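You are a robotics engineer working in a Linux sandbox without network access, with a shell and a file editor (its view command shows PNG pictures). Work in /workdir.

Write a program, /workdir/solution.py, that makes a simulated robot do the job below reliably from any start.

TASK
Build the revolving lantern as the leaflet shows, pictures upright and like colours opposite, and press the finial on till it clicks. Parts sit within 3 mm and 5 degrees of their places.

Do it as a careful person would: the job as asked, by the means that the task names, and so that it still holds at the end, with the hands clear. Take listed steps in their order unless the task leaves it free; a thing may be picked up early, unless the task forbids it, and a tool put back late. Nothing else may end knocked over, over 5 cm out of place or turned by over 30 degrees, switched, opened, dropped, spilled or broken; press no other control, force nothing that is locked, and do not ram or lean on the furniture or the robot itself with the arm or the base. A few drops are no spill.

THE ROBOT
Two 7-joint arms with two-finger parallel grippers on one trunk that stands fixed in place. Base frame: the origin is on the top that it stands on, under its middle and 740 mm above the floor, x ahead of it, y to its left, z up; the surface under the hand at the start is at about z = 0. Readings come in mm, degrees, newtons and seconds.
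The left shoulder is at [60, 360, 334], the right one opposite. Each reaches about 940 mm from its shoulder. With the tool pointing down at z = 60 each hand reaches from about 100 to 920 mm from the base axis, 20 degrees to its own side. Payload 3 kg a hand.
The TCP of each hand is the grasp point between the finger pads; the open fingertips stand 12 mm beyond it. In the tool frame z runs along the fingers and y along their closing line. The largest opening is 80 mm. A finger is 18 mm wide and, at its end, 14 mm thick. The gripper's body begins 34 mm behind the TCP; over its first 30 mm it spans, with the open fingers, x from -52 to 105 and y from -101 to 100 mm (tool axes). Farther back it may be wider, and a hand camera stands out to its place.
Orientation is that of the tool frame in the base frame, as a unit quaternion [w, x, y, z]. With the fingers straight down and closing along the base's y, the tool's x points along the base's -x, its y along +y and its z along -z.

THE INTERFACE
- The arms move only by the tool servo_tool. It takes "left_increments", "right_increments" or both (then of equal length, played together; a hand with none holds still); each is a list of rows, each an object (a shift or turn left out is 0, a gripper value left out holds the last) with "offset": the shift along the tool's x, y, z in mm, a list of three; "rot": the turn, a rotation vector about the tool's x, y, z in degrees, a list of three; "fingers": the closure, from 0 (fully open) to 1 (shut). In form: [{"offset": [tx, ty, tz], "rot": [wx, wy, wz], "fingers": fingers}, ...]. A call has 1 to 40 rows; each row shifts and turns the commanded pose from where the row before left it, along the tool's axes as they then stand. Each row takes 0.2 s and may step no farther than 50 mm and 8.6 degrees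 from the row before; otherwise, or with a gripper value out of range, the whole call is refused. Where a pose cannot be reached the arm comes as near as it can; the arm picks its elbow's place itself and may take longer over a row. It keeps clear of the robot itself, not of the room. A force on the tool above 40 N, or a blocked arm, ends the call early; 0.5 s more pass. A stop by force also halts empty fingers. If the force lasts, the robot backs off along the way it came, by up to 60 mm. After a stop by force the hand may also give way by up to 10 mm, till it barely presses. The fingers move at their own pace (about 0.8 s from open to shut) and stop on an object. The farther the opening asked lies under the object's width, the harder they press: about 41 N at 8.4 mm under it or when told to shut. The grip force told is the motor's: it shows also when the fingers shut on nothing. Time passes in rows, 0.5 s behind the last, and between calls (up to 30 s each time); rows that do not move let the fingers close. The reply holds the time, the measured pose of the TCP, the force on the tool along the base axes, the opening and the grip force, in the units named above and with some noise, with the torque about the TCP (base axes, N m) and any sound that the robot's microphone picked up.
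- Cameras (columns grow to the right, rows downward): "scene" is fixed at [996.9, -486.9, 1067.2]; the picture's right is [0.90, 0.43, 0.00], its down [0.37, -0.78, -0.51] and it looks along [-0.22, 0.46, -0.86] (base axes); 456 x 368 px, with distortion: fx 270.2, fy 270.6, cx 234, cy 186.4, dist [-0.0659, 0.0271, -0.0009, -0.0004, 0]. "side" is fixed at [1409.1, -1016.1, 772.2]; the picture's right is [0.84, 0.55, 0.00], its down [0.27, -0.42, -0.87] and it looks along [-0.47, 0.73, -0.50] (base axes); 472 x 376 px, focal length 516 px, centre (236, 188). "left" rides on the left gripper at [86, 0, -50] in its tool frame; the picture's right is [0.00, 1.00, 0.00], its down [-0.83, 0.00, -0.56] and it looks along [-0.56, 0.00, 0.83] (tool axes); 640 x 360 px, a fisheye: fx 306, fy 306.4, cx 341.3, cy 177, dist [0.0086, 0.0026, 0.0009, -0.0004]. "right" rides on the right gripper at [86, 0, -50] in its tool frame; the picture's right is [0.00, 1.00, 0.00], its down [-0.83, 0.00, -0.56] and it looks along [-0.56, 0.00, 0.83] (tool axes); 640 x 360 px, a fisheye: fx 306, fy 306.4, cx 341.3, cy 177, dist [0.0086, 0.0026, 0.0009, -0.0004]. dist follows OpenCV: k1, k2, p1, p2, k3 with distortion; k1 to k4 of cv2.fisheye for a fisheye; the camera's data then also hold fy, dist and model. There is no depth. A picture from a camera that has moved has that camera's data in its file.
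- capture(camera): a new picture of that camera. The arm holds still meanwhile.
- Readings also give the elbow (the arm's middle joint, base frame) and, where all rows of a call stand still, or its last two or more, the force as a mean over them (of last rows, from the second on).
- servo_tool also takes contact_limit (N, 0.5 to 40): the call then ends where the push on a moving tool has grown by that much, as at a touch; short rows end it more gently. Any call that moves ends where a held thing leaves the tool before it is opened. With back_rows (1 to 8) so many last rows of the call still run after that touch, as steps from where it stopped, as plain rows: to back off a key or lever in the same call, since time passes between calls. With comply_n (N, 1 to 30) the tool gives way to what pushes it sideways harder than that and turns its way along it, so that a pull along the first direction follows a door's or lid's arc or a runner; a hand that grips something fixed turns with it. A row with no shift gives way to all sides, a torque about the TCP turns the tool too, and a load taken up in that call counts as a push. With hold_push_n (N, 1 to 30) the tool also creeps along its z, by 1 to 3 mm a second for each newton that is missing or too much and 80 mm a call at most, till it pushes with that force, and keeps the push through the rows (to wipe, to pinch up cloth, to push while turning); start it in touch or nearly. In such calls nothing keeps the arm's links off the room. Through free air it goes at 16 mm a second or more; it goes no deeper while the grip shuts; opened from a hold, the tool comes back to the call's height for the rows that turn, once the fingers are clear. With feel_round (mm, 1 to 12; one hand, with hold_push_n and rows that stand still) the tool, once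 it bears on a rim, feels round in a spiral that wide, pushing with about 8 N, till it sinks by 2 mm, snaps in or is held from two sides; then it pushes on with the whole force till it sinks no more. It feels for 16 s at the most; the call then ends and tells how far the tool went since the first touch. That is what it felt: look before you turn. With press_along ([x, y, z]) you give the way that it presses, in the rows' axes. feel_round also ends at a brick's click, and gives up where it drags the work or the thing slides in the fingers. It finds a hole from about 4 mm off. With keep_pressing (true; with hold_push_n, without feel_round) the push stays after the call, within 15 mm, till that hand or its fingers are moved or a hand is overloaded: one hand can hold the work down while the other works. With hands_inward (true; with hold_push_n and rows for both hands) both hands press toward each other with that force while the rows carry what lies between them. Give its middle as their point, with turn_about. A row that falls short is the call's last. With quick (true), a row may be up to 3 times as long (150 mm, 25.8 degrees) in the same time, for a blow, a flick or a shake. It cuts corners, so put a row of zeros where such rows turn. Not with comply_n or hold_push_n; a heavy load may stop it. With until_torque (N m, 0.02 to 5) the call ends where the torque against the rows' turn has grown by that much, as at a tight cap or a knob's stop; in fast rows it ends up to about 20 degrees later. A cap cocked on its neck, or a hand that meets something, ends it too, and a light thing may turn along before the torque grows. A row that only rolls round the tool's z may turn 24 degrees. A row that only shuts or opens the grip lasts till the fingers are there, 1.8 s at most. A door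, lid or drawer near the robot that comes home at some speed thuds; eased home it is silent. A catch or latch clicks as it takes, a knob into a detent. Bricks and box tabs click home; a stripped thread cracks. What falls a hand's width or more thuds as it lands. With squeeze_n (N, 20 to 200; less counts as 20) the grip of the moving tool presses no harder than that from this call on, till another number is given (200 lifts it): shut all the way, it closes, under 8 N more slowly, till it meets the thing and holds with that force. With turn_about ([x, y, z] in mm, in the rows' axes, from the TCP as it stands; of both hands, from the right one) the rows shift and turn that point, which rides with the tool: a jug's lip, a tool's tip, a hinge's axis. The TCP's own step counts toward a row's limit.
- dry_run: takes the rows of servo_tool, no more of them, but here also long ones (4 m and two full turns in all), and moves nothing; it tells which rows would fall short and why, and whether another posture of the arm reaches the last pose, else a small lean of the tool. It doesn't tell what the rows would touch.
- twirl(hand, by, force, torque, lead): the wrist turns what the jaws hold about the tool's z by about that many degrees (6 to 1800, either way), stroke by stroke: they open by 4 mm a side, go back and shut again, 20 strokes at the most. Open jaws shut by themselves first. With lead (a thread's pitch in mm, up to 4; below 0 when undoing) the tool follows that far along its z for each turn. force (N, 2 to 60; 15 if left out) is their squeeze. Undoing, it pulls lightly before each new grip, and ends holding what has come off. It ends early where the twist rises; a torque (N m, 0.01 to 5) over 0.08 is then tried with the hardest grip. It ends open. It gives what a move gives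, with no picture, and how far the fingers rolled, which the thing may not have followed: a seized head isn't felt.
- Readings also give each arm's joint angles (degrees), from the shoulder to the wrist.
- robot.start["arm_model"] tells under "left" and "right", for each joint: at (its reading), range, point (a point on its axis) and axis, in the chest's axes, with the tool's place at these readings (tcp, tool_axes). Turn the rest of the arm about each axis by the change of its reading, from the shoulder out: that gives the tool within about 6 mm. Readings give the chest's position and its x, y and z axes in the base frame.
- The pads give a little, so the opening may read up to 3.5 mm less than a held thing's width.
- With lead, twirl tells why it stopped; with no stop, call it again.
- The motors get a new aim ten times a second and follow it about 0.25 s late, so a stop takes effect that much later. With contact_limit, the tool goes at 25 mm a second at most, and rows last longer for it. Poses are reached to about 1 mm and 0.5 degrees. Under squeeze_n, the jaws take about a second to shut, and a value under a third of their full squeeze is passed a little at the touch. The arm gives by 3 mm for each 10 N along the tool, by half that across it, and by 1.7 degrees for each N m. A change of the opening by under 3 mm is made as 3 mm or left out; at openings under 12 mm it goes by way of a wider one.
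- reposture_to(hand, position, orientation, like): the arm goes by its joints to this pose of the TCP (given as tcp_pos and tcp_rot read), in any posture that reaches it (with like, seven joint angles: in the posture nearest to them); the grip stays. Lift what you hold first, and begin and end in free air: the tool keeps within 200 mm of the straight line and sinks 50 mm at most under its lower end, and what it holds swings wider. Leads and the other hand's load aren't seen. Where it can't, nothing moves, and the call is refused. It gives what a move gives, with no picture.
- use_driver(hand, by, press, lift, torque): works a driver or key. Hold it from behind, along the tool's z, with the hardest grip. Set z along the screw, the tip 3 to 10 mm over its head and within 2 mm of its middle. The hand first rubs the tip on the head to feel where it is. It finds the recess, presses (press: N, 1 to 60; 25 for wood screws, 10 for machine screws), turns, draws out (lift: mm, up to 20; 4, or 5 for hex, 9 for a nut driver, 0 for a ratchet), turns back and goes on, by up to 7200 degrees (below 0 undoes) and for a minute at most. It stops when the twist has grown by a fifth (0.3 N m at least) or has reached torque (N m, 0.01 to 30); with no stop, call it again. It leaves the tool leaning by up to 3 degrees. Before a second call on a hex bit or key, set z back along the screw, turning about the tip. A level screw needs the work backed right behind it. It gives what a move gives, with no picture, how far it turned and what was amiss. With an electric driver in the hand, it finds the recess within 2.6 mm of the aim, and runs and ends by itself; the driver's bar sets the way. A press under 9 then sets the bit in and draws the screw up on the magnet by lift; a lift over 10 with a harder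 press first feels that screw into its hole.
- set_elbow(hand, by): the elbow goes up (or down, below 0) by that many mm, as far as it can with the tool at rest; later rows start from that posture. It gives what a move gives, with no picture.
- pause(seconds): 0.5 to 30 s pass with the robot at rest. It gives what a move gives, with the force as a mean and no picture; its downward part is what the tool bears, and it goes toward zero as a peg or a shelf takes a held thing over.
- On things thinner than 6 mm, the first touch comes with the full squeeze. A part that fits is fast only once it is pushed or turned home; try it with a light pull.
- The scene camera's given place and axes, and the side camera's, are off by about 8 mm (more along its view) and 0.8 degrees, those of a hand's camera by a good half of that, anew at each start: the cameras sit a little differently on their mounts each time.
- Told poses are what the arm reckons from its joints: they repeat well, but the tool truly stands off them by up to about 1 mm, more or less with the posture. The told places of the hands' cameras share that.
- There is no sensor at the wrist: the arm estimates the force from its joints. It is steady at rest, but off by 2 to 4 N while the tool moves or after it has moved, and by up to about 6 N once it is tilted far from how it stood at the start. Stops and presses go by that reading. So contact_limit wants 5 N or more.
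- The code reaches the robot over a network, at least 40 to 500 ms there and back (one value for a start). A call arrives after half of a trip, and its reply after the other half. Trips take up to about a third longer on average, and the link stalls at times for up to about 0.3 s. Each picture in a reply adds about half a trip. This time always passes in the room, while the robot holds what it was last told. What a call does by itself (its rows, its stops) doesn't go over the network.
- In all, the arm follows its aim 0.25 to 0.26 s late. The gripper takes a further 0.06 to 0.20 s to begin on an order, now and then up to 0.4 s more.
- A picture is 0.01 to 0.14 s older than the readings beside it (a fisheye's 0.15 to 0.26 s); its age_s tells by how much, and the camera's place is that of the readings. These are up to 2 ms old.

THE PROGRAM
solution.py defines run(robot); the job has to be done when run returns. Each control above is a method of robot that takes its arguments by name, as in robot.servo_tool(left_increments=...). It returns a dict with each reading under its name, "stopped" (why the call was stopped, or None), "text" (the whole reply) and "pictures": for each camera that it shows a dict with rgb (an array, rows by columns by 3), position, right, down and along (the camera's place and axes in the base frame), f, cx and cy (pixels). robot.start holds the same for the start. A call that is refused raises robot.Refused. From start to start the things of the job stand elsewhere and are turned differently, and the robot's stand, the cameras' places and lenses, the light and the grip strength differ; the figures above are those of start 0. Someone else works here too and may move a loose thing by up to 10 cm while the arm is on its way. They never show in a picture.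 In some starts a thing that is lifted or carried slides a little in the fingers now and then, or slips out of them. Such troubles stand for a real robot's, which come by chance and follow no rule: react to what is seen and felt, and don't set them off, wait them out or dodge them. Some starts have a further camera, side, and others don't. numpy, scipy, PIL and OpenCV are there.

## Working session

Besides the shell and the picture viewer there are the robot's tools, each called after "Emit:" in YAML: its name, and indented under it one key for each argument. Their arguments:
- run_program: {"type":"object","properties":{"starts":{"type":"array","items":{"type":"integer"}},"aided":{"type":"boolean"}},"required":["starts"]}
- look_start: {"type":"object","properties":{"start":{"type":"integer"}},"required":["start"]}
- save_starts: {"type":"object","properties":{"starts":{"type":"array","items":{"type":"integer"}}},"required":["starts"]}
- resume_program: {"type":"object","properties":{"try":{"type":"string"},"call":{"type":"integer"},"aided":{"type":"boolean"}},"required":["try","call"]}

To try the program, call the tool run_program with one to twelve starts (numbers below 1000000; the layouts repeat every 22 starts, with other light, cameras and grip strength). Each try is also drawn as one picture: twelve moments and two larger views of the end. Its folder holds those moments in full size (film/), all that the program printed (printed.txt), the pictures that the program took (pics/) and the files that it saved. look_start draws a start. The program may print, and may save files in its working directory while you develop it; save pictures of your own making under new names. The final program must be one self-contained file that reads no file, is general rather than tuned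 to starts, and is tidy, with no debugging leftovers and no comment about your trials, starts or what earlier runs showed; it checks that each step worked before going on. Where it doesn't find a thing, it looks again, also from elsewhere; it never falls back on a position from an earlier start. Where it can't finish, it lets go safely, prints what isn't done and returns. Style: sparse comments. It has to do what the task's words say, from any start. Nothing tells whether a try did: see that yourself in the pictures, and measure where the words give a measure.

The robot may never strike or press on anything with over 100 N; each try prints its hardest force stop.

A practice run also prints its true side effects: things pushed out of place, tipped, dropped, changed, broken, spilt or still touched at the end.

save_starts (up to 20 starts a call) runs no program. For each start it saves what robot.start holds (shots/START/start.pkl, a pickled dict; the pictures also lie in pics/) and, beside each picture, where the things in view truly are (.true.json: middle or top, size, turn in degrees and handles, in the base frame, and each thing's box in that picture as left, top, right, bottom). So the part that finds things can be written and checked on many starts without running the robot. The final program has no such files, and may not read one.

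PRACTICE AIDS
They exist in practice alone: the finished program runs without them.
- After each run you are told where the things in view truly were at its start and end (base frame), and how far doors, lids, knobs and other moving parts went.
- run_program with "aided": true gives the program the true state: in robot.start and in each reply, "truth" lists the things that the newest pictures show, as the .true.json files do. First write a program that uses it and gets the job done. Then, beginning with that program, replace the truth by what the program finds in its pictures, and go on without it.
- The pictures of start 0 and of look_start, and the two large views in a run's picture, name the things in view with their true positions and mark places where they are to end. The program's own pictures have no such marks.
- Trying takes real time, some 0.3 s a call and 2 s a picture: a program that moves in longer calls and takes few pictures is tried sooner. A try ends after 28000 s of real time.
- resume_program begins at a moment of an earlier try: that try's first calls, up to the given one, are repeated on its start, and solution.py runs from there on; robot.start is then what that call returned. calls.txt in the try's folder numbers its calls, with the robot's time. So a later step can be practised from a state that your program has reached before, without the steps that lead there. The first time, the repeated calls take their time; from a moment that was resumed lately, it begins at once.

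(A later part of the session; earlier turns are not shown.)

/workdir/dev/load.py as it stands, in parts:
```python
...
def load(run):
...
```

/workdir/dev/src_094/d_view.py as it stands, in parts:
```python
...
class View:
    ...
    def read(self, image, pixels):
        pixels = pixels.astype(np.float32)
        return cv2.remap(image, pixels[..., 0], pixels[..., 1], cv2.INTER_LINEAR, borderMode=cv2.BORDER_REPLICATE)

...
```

View /workdir/view/s225_0.png

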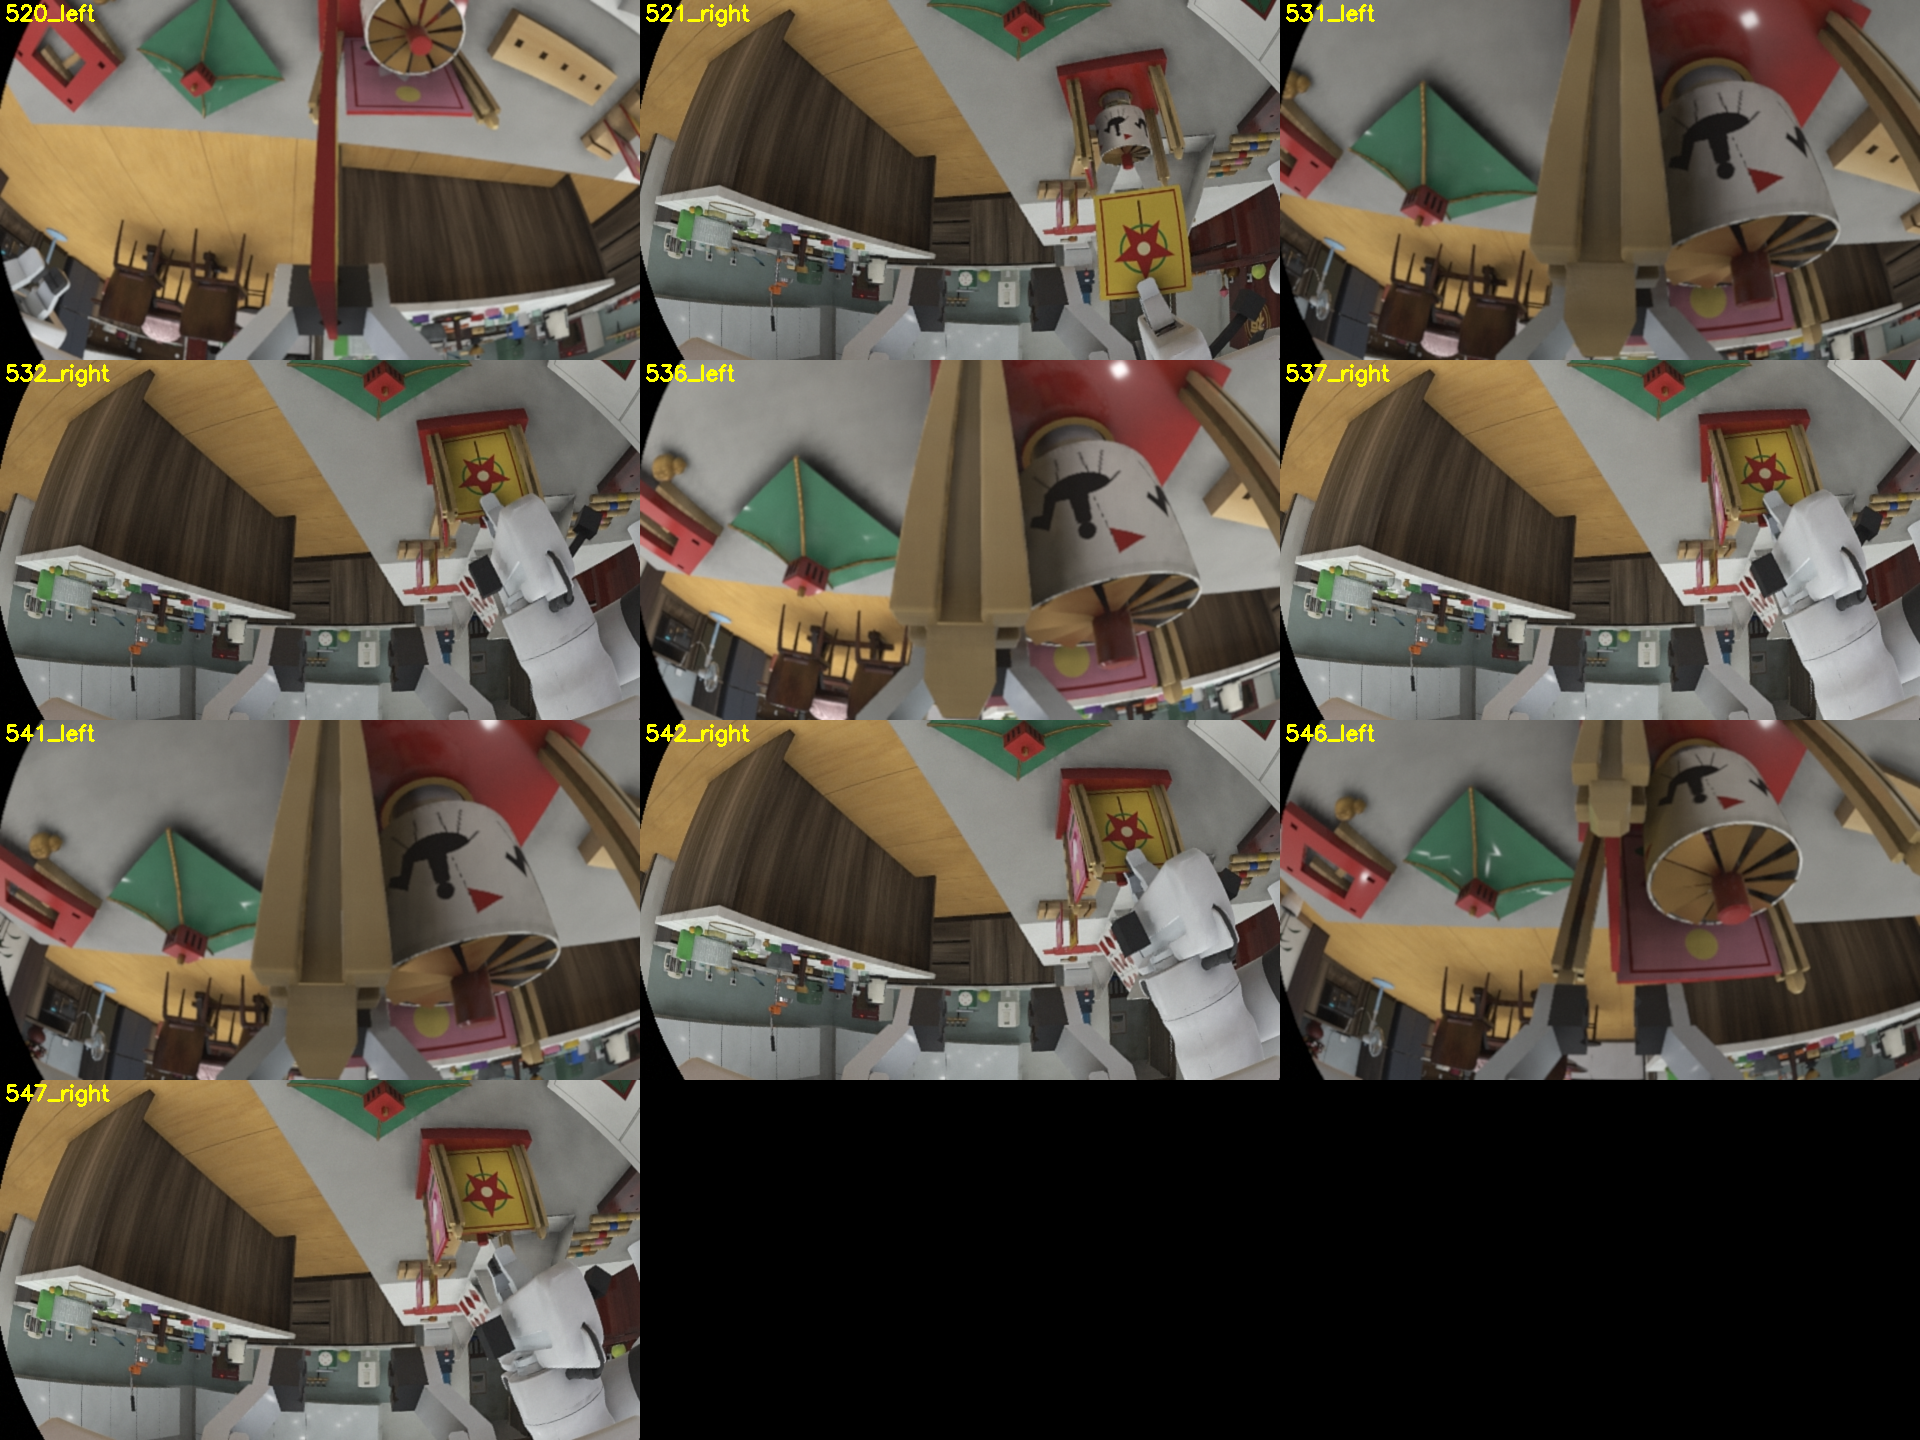

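View /workdir/view/s225_1.png

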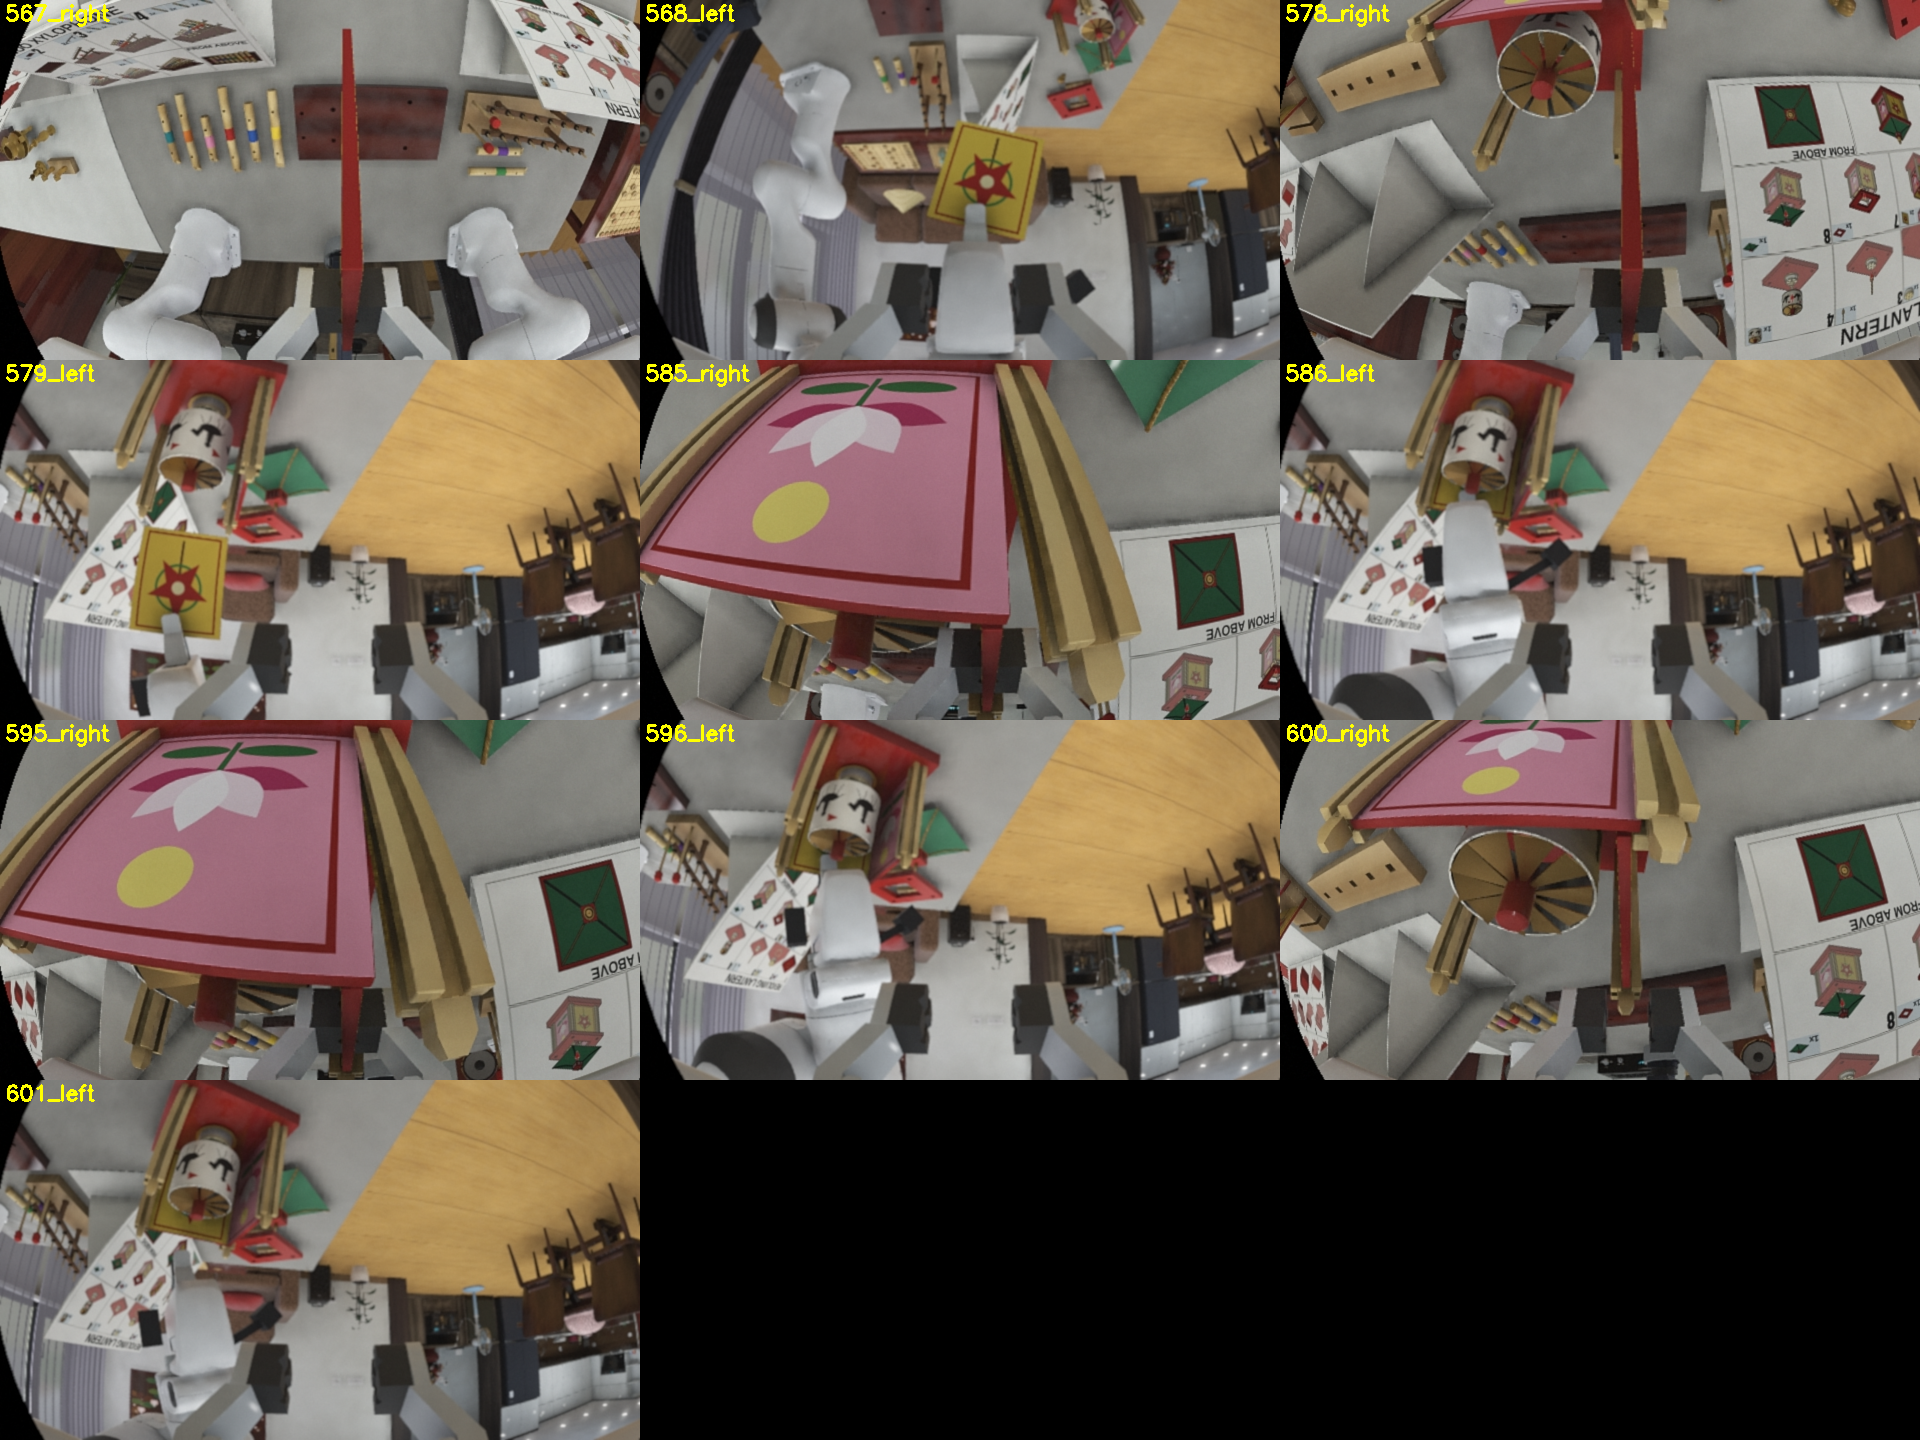

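```bash
cd /workdir && python - <<'E'
import cv2,numpy as np,json
P='runs/096_start225/pics/'
ns=['497_left','498_right','521_right','524_left','525_right','532_right','557_right','574_right','575_left','590_right','591_left','621_left']
ims=[]
for n in ns:
    im=cv2.imread(P+n+'.png'); cv2.putText(im,n,(5,20),0,.7,(0,255,255),2); ims.append(im)
cv2.imwrite('view/s225_2.png',np.vstack([np.hstack(ims[i*3:i*3+3]) for i in range(4)]))
for n in ['520_left','521_right','524_left','525_right','531_left','532_right','536_left','541_left','546_left','547_right','574_right','578_right','585_right','590_right','595_right','600_right']:
    d=json.load(open(P+n+'.json')); print(n,{k:(np.round(v,2).tolist()) for k,v in d.items() if k in('position','right','along')})
E
cat src/l_rescue.py | sed -n 1,150p
```

```text
520_left {'position': [627.0, -131.6, 289.2], 'right': [-0.15, 0.99, -0.0], 'along': [0.8, 0.12, -0.58]}
521_right {'position': [807.0, -426.4, 252.5], 'right': [-0.97, 0.26, -0.0], 'along': [0.24, 0.91, -0.34]}
524_left {'position': [626.6, -130.9, 270.5], 'right': [-0.15, 0.99, -0.0], 'along': [0.8, 0.12, -0.59]}
525_right {'position': [807.1, -426.2, 252.5], 'right': [-0.97, 0.26, -0.0], 'along': [0.24, 0.91, -0.34]}
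531_left {'position': [626.9, -131.1, 139.8], 'right': [-0.15, 0.99, -0.01], 'along': [0.8, 0.11, -0.58]}
532_right {'position': [807.1, -426.3, 252.6], 'right': [-0.97, 0.26, -0.0], 'along': [0.24, 0.91, -0.34]}
536_left {'position': [624.7, -128.2, 139.3], 'right': [-0.06, 1.0, -0.0], 'along': [0.81, 0.04, -0.58]}
541_left {'position': [623.3, -123.3, 139.4], 'right': [0.03, 1.0, -0.0], 'along': [0.81, -0.02, -0.58]}
546_left {'position': [623.1, -124.5, 182.2], 'right': [0.02, 1.0, -0.0], 'along': [0.81, -0.02, -0.58]}
547_right {'position': [807.1, -426.2, 252.5], 'right': [-0.97, 0.26, -0.0], 'along': [0.24, 0.91, -0.34]}
574_right {'position': [815.3, -142.2, 297.6], 'right': [-0.11, -0.99, -0.0], 'along': [-0.74, 0.09, -0.66]}
578_right {'position': [814.9, -155.5, 276.2], 'right': [-0.16, -0.99, 0.0], 'along': [-0.74, 0.12, -0.66]}
585_right {'position': [813.1, -154.7, 146.0], 'right': [-0.16, -0.99, -0.01], 'along': [-0.74, 0.13, -0.66]}
590_right {'position': [810.9, -167.6, 146.3], 'right': [-0.25, -0.97, 0.0], 'along': [-0.73, 0.19, -0.66]}
595_right {'position': [805.2, -181.2, 146.5], 'right': [-0.34, -0.94, -0.0], 'along': [-0.71, 0.25, -0.66]}
600_right {'position': [805.1, -181.9, 189.6], 'right': [-0.34, -0.94, -0.0], 'along': [-0.71, 0.25, -0.66]}


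# ---------------------------------------------------------------- parts that have toppled

def rim_grips(tips):
    """Grips on the four edges of a panel."""
    edges = [pose(z=54.5, pitch=90 * k) @ pose(z=-54.5 - 6.5 * (k % 2)) for k in range(4)]
    return np.vstack([edge @ grips(tips, range(-45, 46, 15), (-30, 0, 30)) for edge in edges])


def low_grips(heights, radius):
    """Slanting grips on a rod that lies on the table with its x down."""
    return np.array([
        tool_pose((radius - 1.5 - 12 * np.sin(np.radians(t)) - 9 * abs(np.cos(np.radians(t))), 0, z), 0, t, spin)
        for z, t, spin in grid(heights, range(40, 141, 10), (0, 180))])


# The better grips come first; the finial needs these if it stands.
RESCUE = {'post': np.vstack([HANDLING['post'].grips[::2], low_grips((105, 85, 66), 8)]),
          'spindle': np.vstack([HANDLING['spindle'].grips[::2], low_grips((66, 40), 4.5)]),
          'panel': np.vstack([rim_grips(88), rim_grips(98)]),
          'finial': STANDING_GRIPS}
# Ways to a panel's edge (slant, opening, worth); one that is raised but little is scooped up by the lower finger.
SCOOPS = [(np.eye(4), 32, 1), (np.eye(4), 15, .7)]
SCOOPS += [(pose(roll=side * slant) @ pose(y=side * 35), 80, 1 - slant / 80)
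           for side, slant in grid((-1, 1), (15, 30, 45, 60))]


def guises(kind, T):
    return [T, upended(kind, T)] if kind == 'post' else [T]


class Rescuer(Planner):
    def outlets(self, hand, name, grips):
        """The free places for a part, and how well the hand gets to each with each of the grips."""
        kind, h = kind_of(name), HANDLING[kind_of(name)]
        places = [place for place in self.vacancies(name) if place[0] != 'light']
        seats = [level(self.scene.poses[support]) @ seat for support, seat in places]
        put = self.reach(hand, kind, seats, h.entry + 30, self.obstacles([name]), turns(h.turns) @ grips[:, None])
        # A post is best squared up in its stand first, and a panel is best not squeezed in between the others.
        liking = [.5 if (support in SEATS) == (kind == 'panel') else 1 for support, _ in places]
        # A panel that is held by its very rim hangs askew.
        return places, put._replace(scores=put.scores * np.c_[liking] * (kind != 'panel' or grips[:, 2, 3] < 105))

    def holds(self, hand, name, spare):
        """All grips on a toppled part and their worth; one that leads nowhere should leave the other hand room."""
        h, grips = HANDLING[kind_of(name)], RESCUE[kind_of(name)]
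        room = ramp(np.linalg.norm((grips - h.grips[len(h.grips) // 2])[:, :3, 3], axis=1), -10, 70)
        direct = self.outlets(hand, name, grips)[1].scores.max(0)
        worth = np.maximum(direct, spare * room) * np.linspace(1, .4, len(grips))
        return (turns(h.turns)[:, None] @ grips).reshape(-1, 4, 4), np.tile(worth, h.turns)

    def rescues(self, name, poses, solids):
        """For a toppled part at each of the poses: the best grasp, with its score and the pose that it refers to."""
        kind, best = kind_of(name), [(0, None, None)] * len(poses)
        ways = SCOOPS if kind == 'panel' else [(np.eye(4), HANDLING[kind].opening, 1)]
        for hand in HANDS:
            grips, worth = self.holds(hand, name, .3)
            for Ts, (slant, opening, liking) in itertools.product(guises(kind, np.array(poses)), ways):
                tools = (Ts[:, None] @ grips @ slant).reshape(-1, 4, 4)
                scores, starts = rate(self.arms[hand], tools, HOVER, [], opening, solids, self.joints(hand))
                scores *= liking * self.luck(hand, starts) * (tools[:, 2, 1] * slant[1, 3] >= .3 * abs(slant[1, 3]))
                for i, row in enumerate(scores.reshape(len(Ts), -1) * worth):
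                    k = row.argmax()
                    if row[k] > best[i][0]:
                        grasp = Grasp(hand, name, grips[k] @ slant, starts[i * len(row) + k], slant, opening)
                        best[i] = row[k], Ts[i], grasp
        return best

    def salvage(self, name):
        """Puts a part that has toppled into the lantern or back into its stand; tells whether it could."""
        score, T, grasp = self.rescues(name, [self.scene.poses[name]], self.obstacles())[0]
        log('SALVAGE', name, round(score, 3), grasp and (grasp.hand, grasp.opening, round(lean_of(grasp.slant)), v6(grasp.grip @ inv(grasp.slant)).round()))  #DEV
        if score:
            self.scene.poses[name] = T
            self.pick(grasp)
            self.deliver(grasp.hand)
        return score > 0

    def inspect(self, hand):
        """Shows the held part to the other hand's camera, to see how it has settled in the fingers."""
        other, load = OTHER[hand], self.loads[hand]
        self.approach(hand, self.posture(hand, MEETING, 0, 0, 0))
        self.travel(other, self.posture(other, MEETING + [0, -190, 70], 90, 35, 180))
        views, tool = [self.look(hand, past_load=False), self.look(other, settle=False)], self.tool(hand)
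        views[1].fingers, views[1].slack = views[1].fingers + views[0].fingers + placed(tool, PALM), 1.
        guesses = [tool @ pose(x, 0, z, pitch=turn) @ load.in_hand for x, z, turn in grid(*[(0, -10, 10)] * 3)]
        T, share = max((fit(views, LOOKS[kind_of(load.name)], T, [4, .5, 4, 3, 6, 3], [], tool) for T in guesses),
                       key=lambda f: f[1])
        log('   INSPECT', round(share, 2), v6(inv(tool) @ T @ inv(load.in_hand)).round(1))  #DEV
        if share > .3:
            self.loads[hand] = load._replace(in_hand=inv(tool) @ T)

    def meeting(self, hand):
        """How the other hand best takes the held part over: the joints of this one, the part's pose and the grasp."""
        other, arm, load, best = OTHER[hand], self.arms[hand], self.loads[hand], (0, None)
        kind, (grips, worth) = kind_of(load.name), self.holds(other, load.name, .03)
        opening = HANDLING[kind].opening + 20
        for tilt, spin in grid(range(30, 106, 15), (0, 180)):
            q = self.posture(hand, MEETING, 90, tilt, spin)
            if np.isnan(q[0]):
                continue
            tool = arm.frames(q)[0, 7]
            solids = self.obstacles() + self.bulk(hand, q, 4, arm.hand_balls(opening))
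            solids += solids_of(load.name, tool @ load.in_hand)
            for in_hand in guises(kind, load.in_hand):
                tools = tool @ in_hand @ grips
                scores, starts = rate(self.arms[other], tools @ pose(z=-100), 0, [100 * tools[:, :3, 2]], opening,
                                      solids, self.joints(other))
                scores *= worth
                k = scores.argmax()
                if scores[k] > best[0]:
                    best = scores[k], q, in_hand, Grasp(other, load.name, grips[k], starts[k], opening=opening)
        log('HANDOVER', round(best[0], 3), best[0] and v6(best[3].grip).round())  #DEV
        if not best[0]:
            raise Failed(f'the {kind} cannot be passed from hand to hand')
        return best[1:]

    def hand_over(self, hand):
        q, in_hand, grasp = self.meeting(hand)
        other, h = grasp.hand, HANDLING[kind_of(grasp.name)]
        self.approach(hand, q)
        self.fingers(other, grasp.opening)
        self.travel(other, grasp.start)
        T = self.tool(hand) @ in_hand
        self.glide(other, T @ grasp.grip @ pose(z=-30), 60)
        if not self.glide(other, T @ grasp.grip, 25, contact_limit=8):
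            self.fingers(other, 0)
        taken = .55 * h.width < self.gap(other) < h.width + 3
        if taken:
            self.loads[other], self.loads[hand] = self.loads[hand]._replace(in_hand=inv(self.tool(other)) @ T), None
        free = hand if taken else other
        self.fingers(free, grasp.opening)
        self.glide(free, self.tool(free) @ pose(z=-100), 60)
        if not taken:
            raise Failed(f'the {kind_of(grasp.name)} was missed')

    def deliver(self, hand):
        """Passes a part from hand to hand till it is so held that it can be put in a free place."""
        name = self.loads[hand].name
        for hand in (hand, OTHER[hand]) * 2:
            self.inspect(hand)
            places, put = self.outlets(hand, name, inv(self.loads[hand].in_hand)[None])
            k = put.scores.argmax()
            log('OUTLET', hand, places[k][0], round(put.scores[k, 0], 2))  #DEV
            if put.scores[k, 0] > GOOD / 3:
                self.approach(hand, put.starts[k, 0])
                return self.insert(hand, *places[k])
            self.hand_over(hand)
        raise Failed(f'the {kind_of(name)} cannot be held as it has to be')
```

View /workdir/view/s225_2.png

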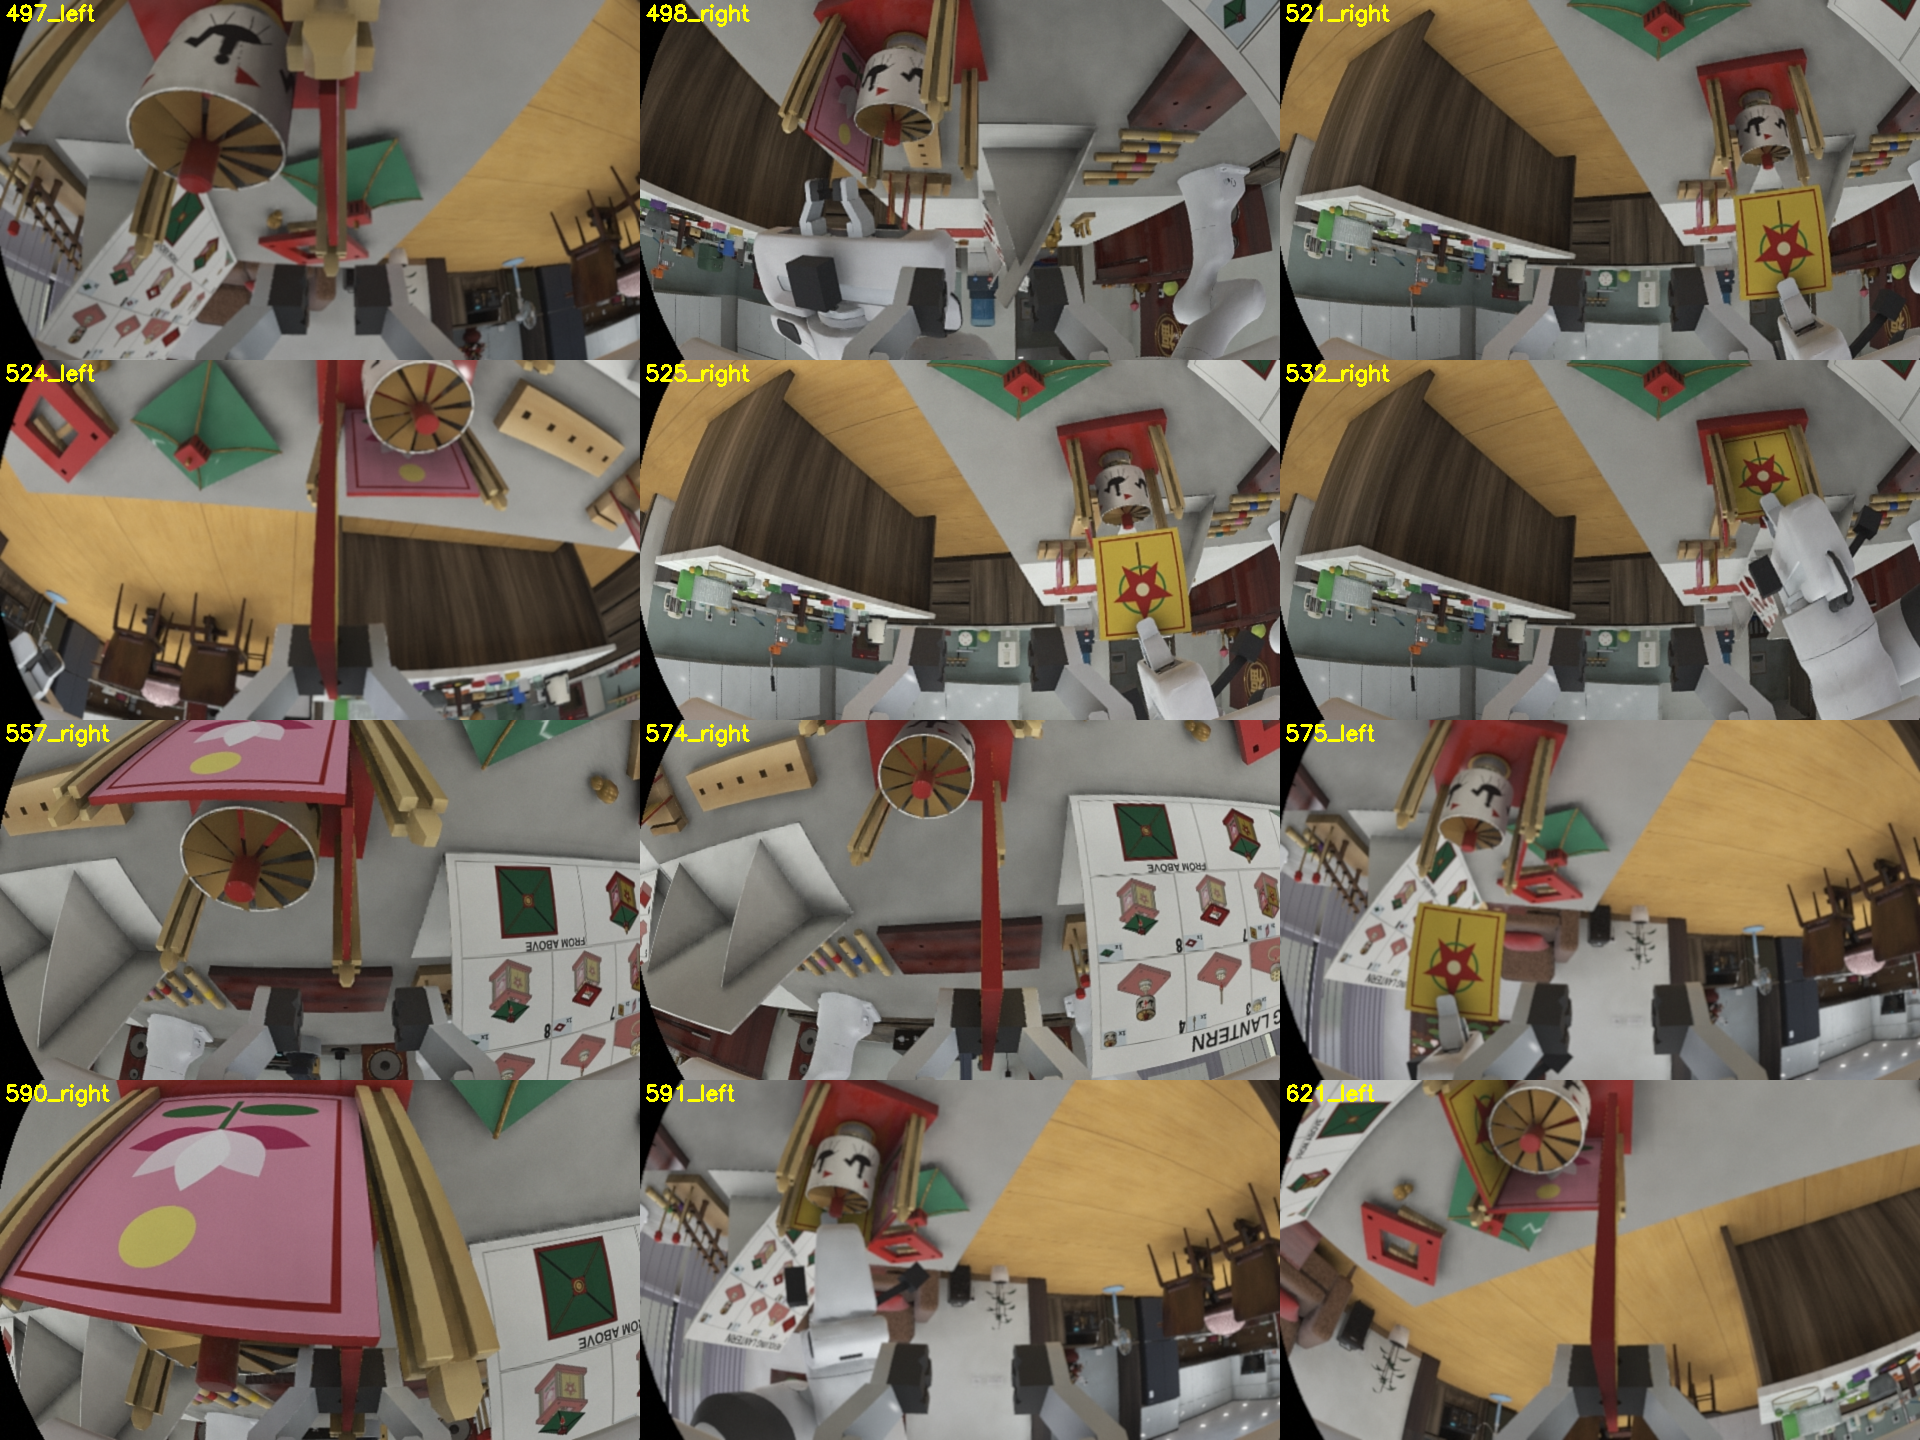

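```bash
cd /workdir && grep -h "CHECK" -B1 runs/09[14]_start*/log.txt 2>/dev/null | head -0; python - <<'E'
import glob,re,numpy as np
rows=[]
for f in sorted(glob.glob('/workdir/runs/0[89][0-9]_start*/log.txt')):
    L=open(f).read().split('\n')
    for i,l in enumerate(L):
        if 'CHECK' in l:
            fs=[x for x in L[i-5:i] if x.startswith('  fit')]
            if len(fs)==5 and all(' panel ' in x for x in fs):
                sh=[float(re.search(r'share ([\d.]+)',x).group(1)) for x in fs]
                d=[np.array(re.search(r' d\[(.*?)\]',x).group(1).split(),float) for x in fs]
                k=int(np.argmax(sh[1:]))+1
                k=k if sh[k]>sh[0]+.11 else 0
                rows.append((f[14:26],sh[k],k,*d[k],L[i+1][:50] if 'TROUBLE' in L[i+1] else ''))
print(len(rows))
y=np.array([abs(r[8]) for r in rows]); print('yaw pct',np.percentile(y,[50,90,97,99,100]))
s=np.array([r[1] for r in rows]); print('share pct',np.percentile(s,[0,1,3,10,50]))
for r in sorted(rows,key=lambda r:-abs(r[8]))[:14]: print(r[0],r[1],r[2],np.array(r[3:9]),r[9])
E
```

```text
298
yaw pct [0.16   0.37   0.5218 0.5806 0.63  ]
share pct [0.   0.53 0.57 0.62 0.71]
094_start212 0.73 0 [ 0.21  0.16 -0.12 -0.03 -0.06  0.63] 
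080_start146 0.73 0 [ 0.88  0.43 -0.14 -0.08  0.15 -0.62] 
085_start173 0.8 0 [ 0.7   0.    0.14  0.03  0.11 -0.6 ] 
090_start195 0.85 0 [-0.7  -0.37 -0.23 -0.17 -0.02 -0.58] 
080_start147 0.76 0 [-0.66  0.1  -0.36  0.04 -0.04 -0.57] 
083_start160 0.75 0 [-0.02  0.15 -0.39 -0.08 -0.   -0.56] 
089_start189 0.73 0 [-0.53  0.32 -0.14 -0.15 -0.03  0.56] 
090_start198 0.85 0 [ 0.69 -0.05 -0.22  0.03  0.04  0.56] 
090_start196 0.67 0 [ 0.22 -0.05 -0.43  0.02  0.03  0.54] 
090_start196 0.76 0 [-0.5   0.41 -0.44 -0.08 -0.11  0.52] 
092_start205 0.69 0 [ 0.6  -0.04 -0.39 -0.15  0.06 -0.51] 
083_start157 0.8 0 [-0.01  0.06 -0.28 -0.21  0.04 -0.49] 
090_start194 0.73 0 [ 0.09 -0.28 -0.47  0.26  0.04 -0.49] 
090_start198 0.59 0 [ 0.09 -0.14 -0.25  0.05  0.    0.49] 
```

```bash
cd /workdir && python - <<'E'
import glob,re,numpy as np,collections
cnt=collections.Counter(); bad=[]
for f in sorted(glob.glob('/workdir/runs/0[789][0-9]_start*/log.txt')):
    cur=[]
    for l in open(f):
        if 'SHORT panel' in l:
            m=re.search(r'SHORT (\S+) (\S+) \[(.*?)\]',l)
            if m: cur.append((round(float(m.group(2)),1),round(float(np.linalg.norm(np.array(m.group(3).split(),float))),1)))
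        elif ('CHECK' in l or 'TROUBLE' in l) and cur:
            cnt[len(cur)]+=1
            if len(cur)>=3 or cur[-1][1]>2: bad.append((f[14:26],cur,l.strip()[:70]))
            cur=[]
print(cnt)
for b in bad: print(b)
E
python - <<'E'
import cv2,numpy as np
ims=[cv2.imread(f'/workdir/runs/095_start{s}/film.png')[600:,:] for s in (219,220,221,222)]
cv2.imwrite('/workdir/view/ends095.png',np.vstack(ims))
E
```

```text
Counter({1: 299, 2: 6, 11: 1})
('092_start204', [(120.2, 0.3), (119.8, 0.6), (119.1, 0.8), (119.3, 0.9), (119.4, 1.1), (118.2, 1.0), (118.4, 2.3), (118.4, 2.4), (117.5, 2.1), (116.4, 2.5), (-14.4, 2.8)], 'CHECK 0.0 [ 0. -0. -0.] 0.0029398135632139407')
```

View /workdir/view/ends095.png

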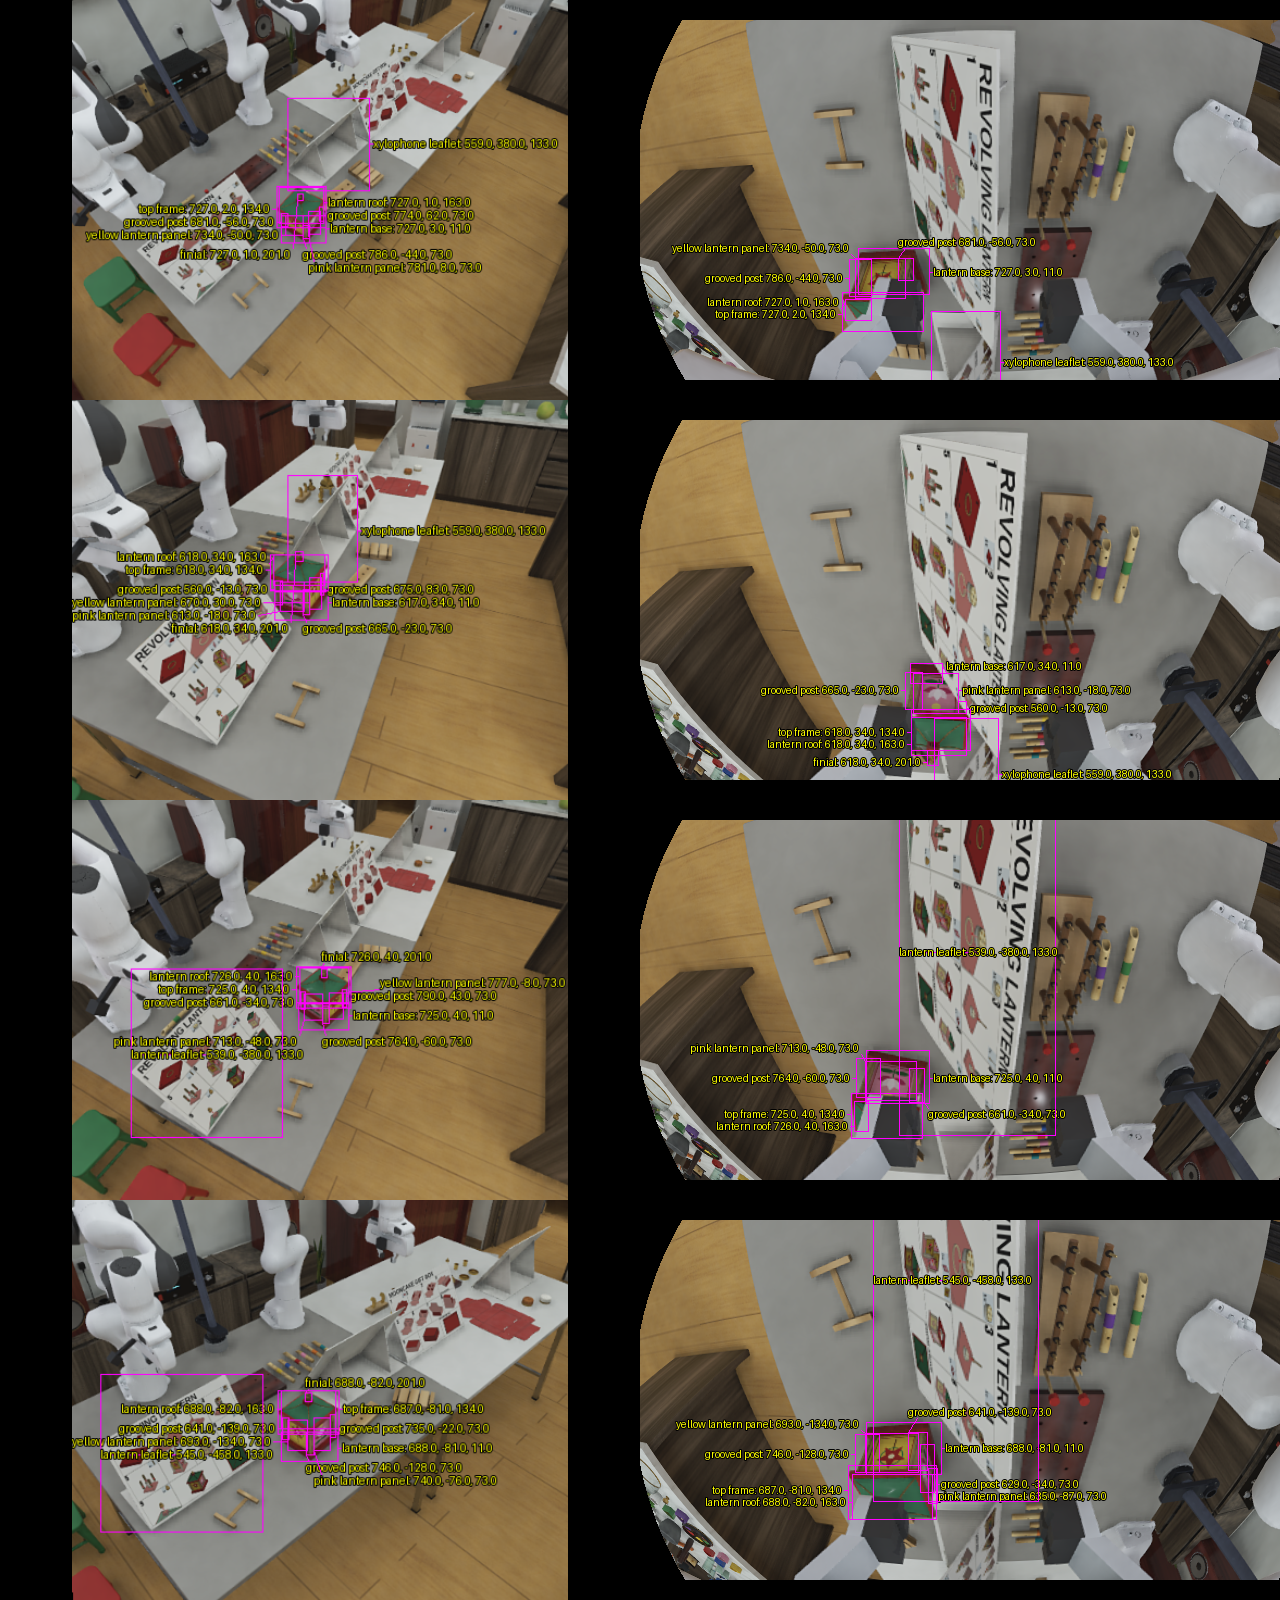

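View /workdir/runs/096_start227/film.png

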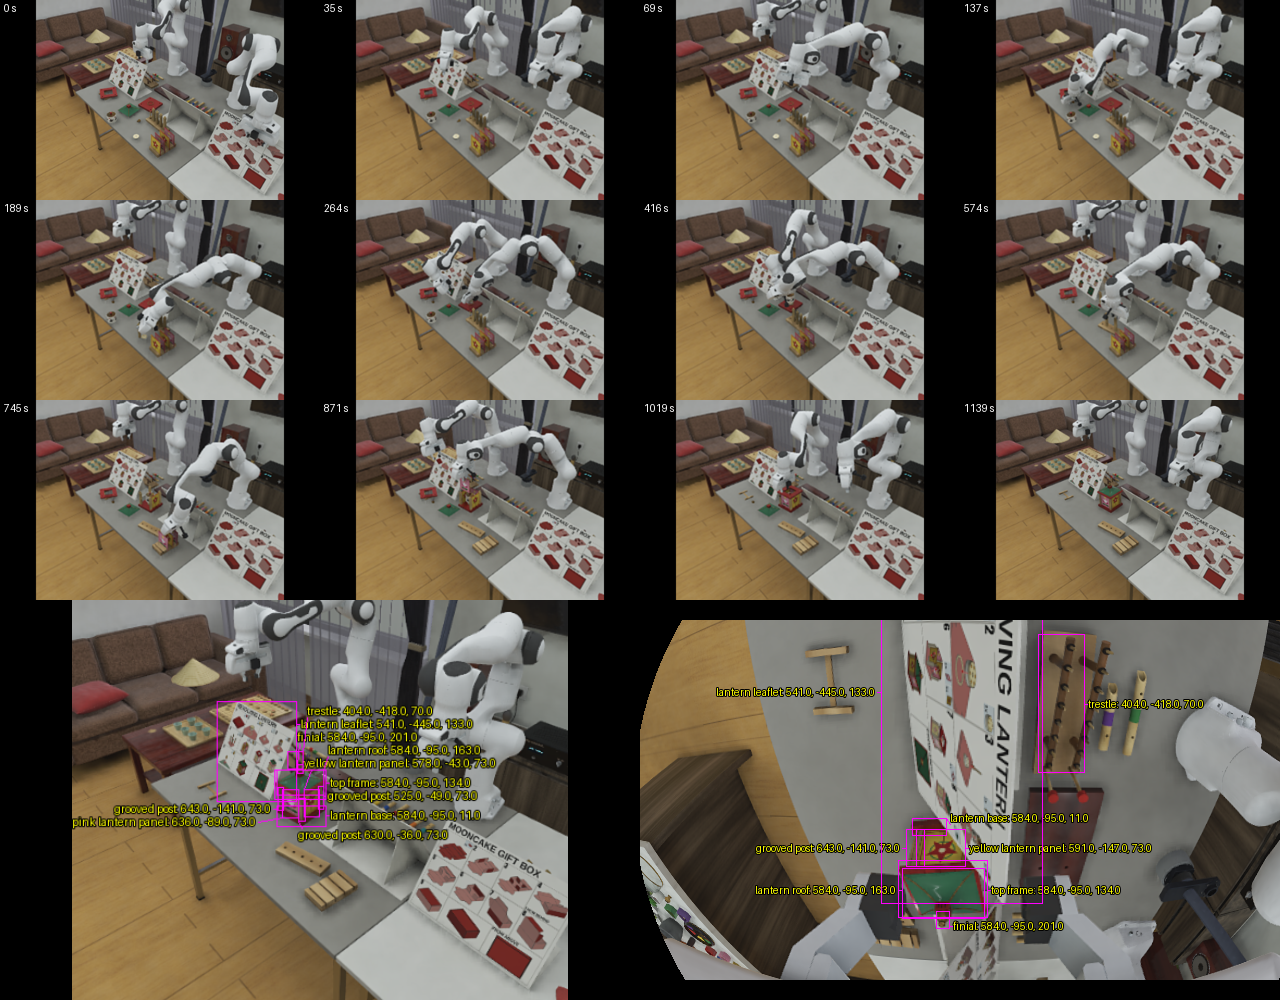

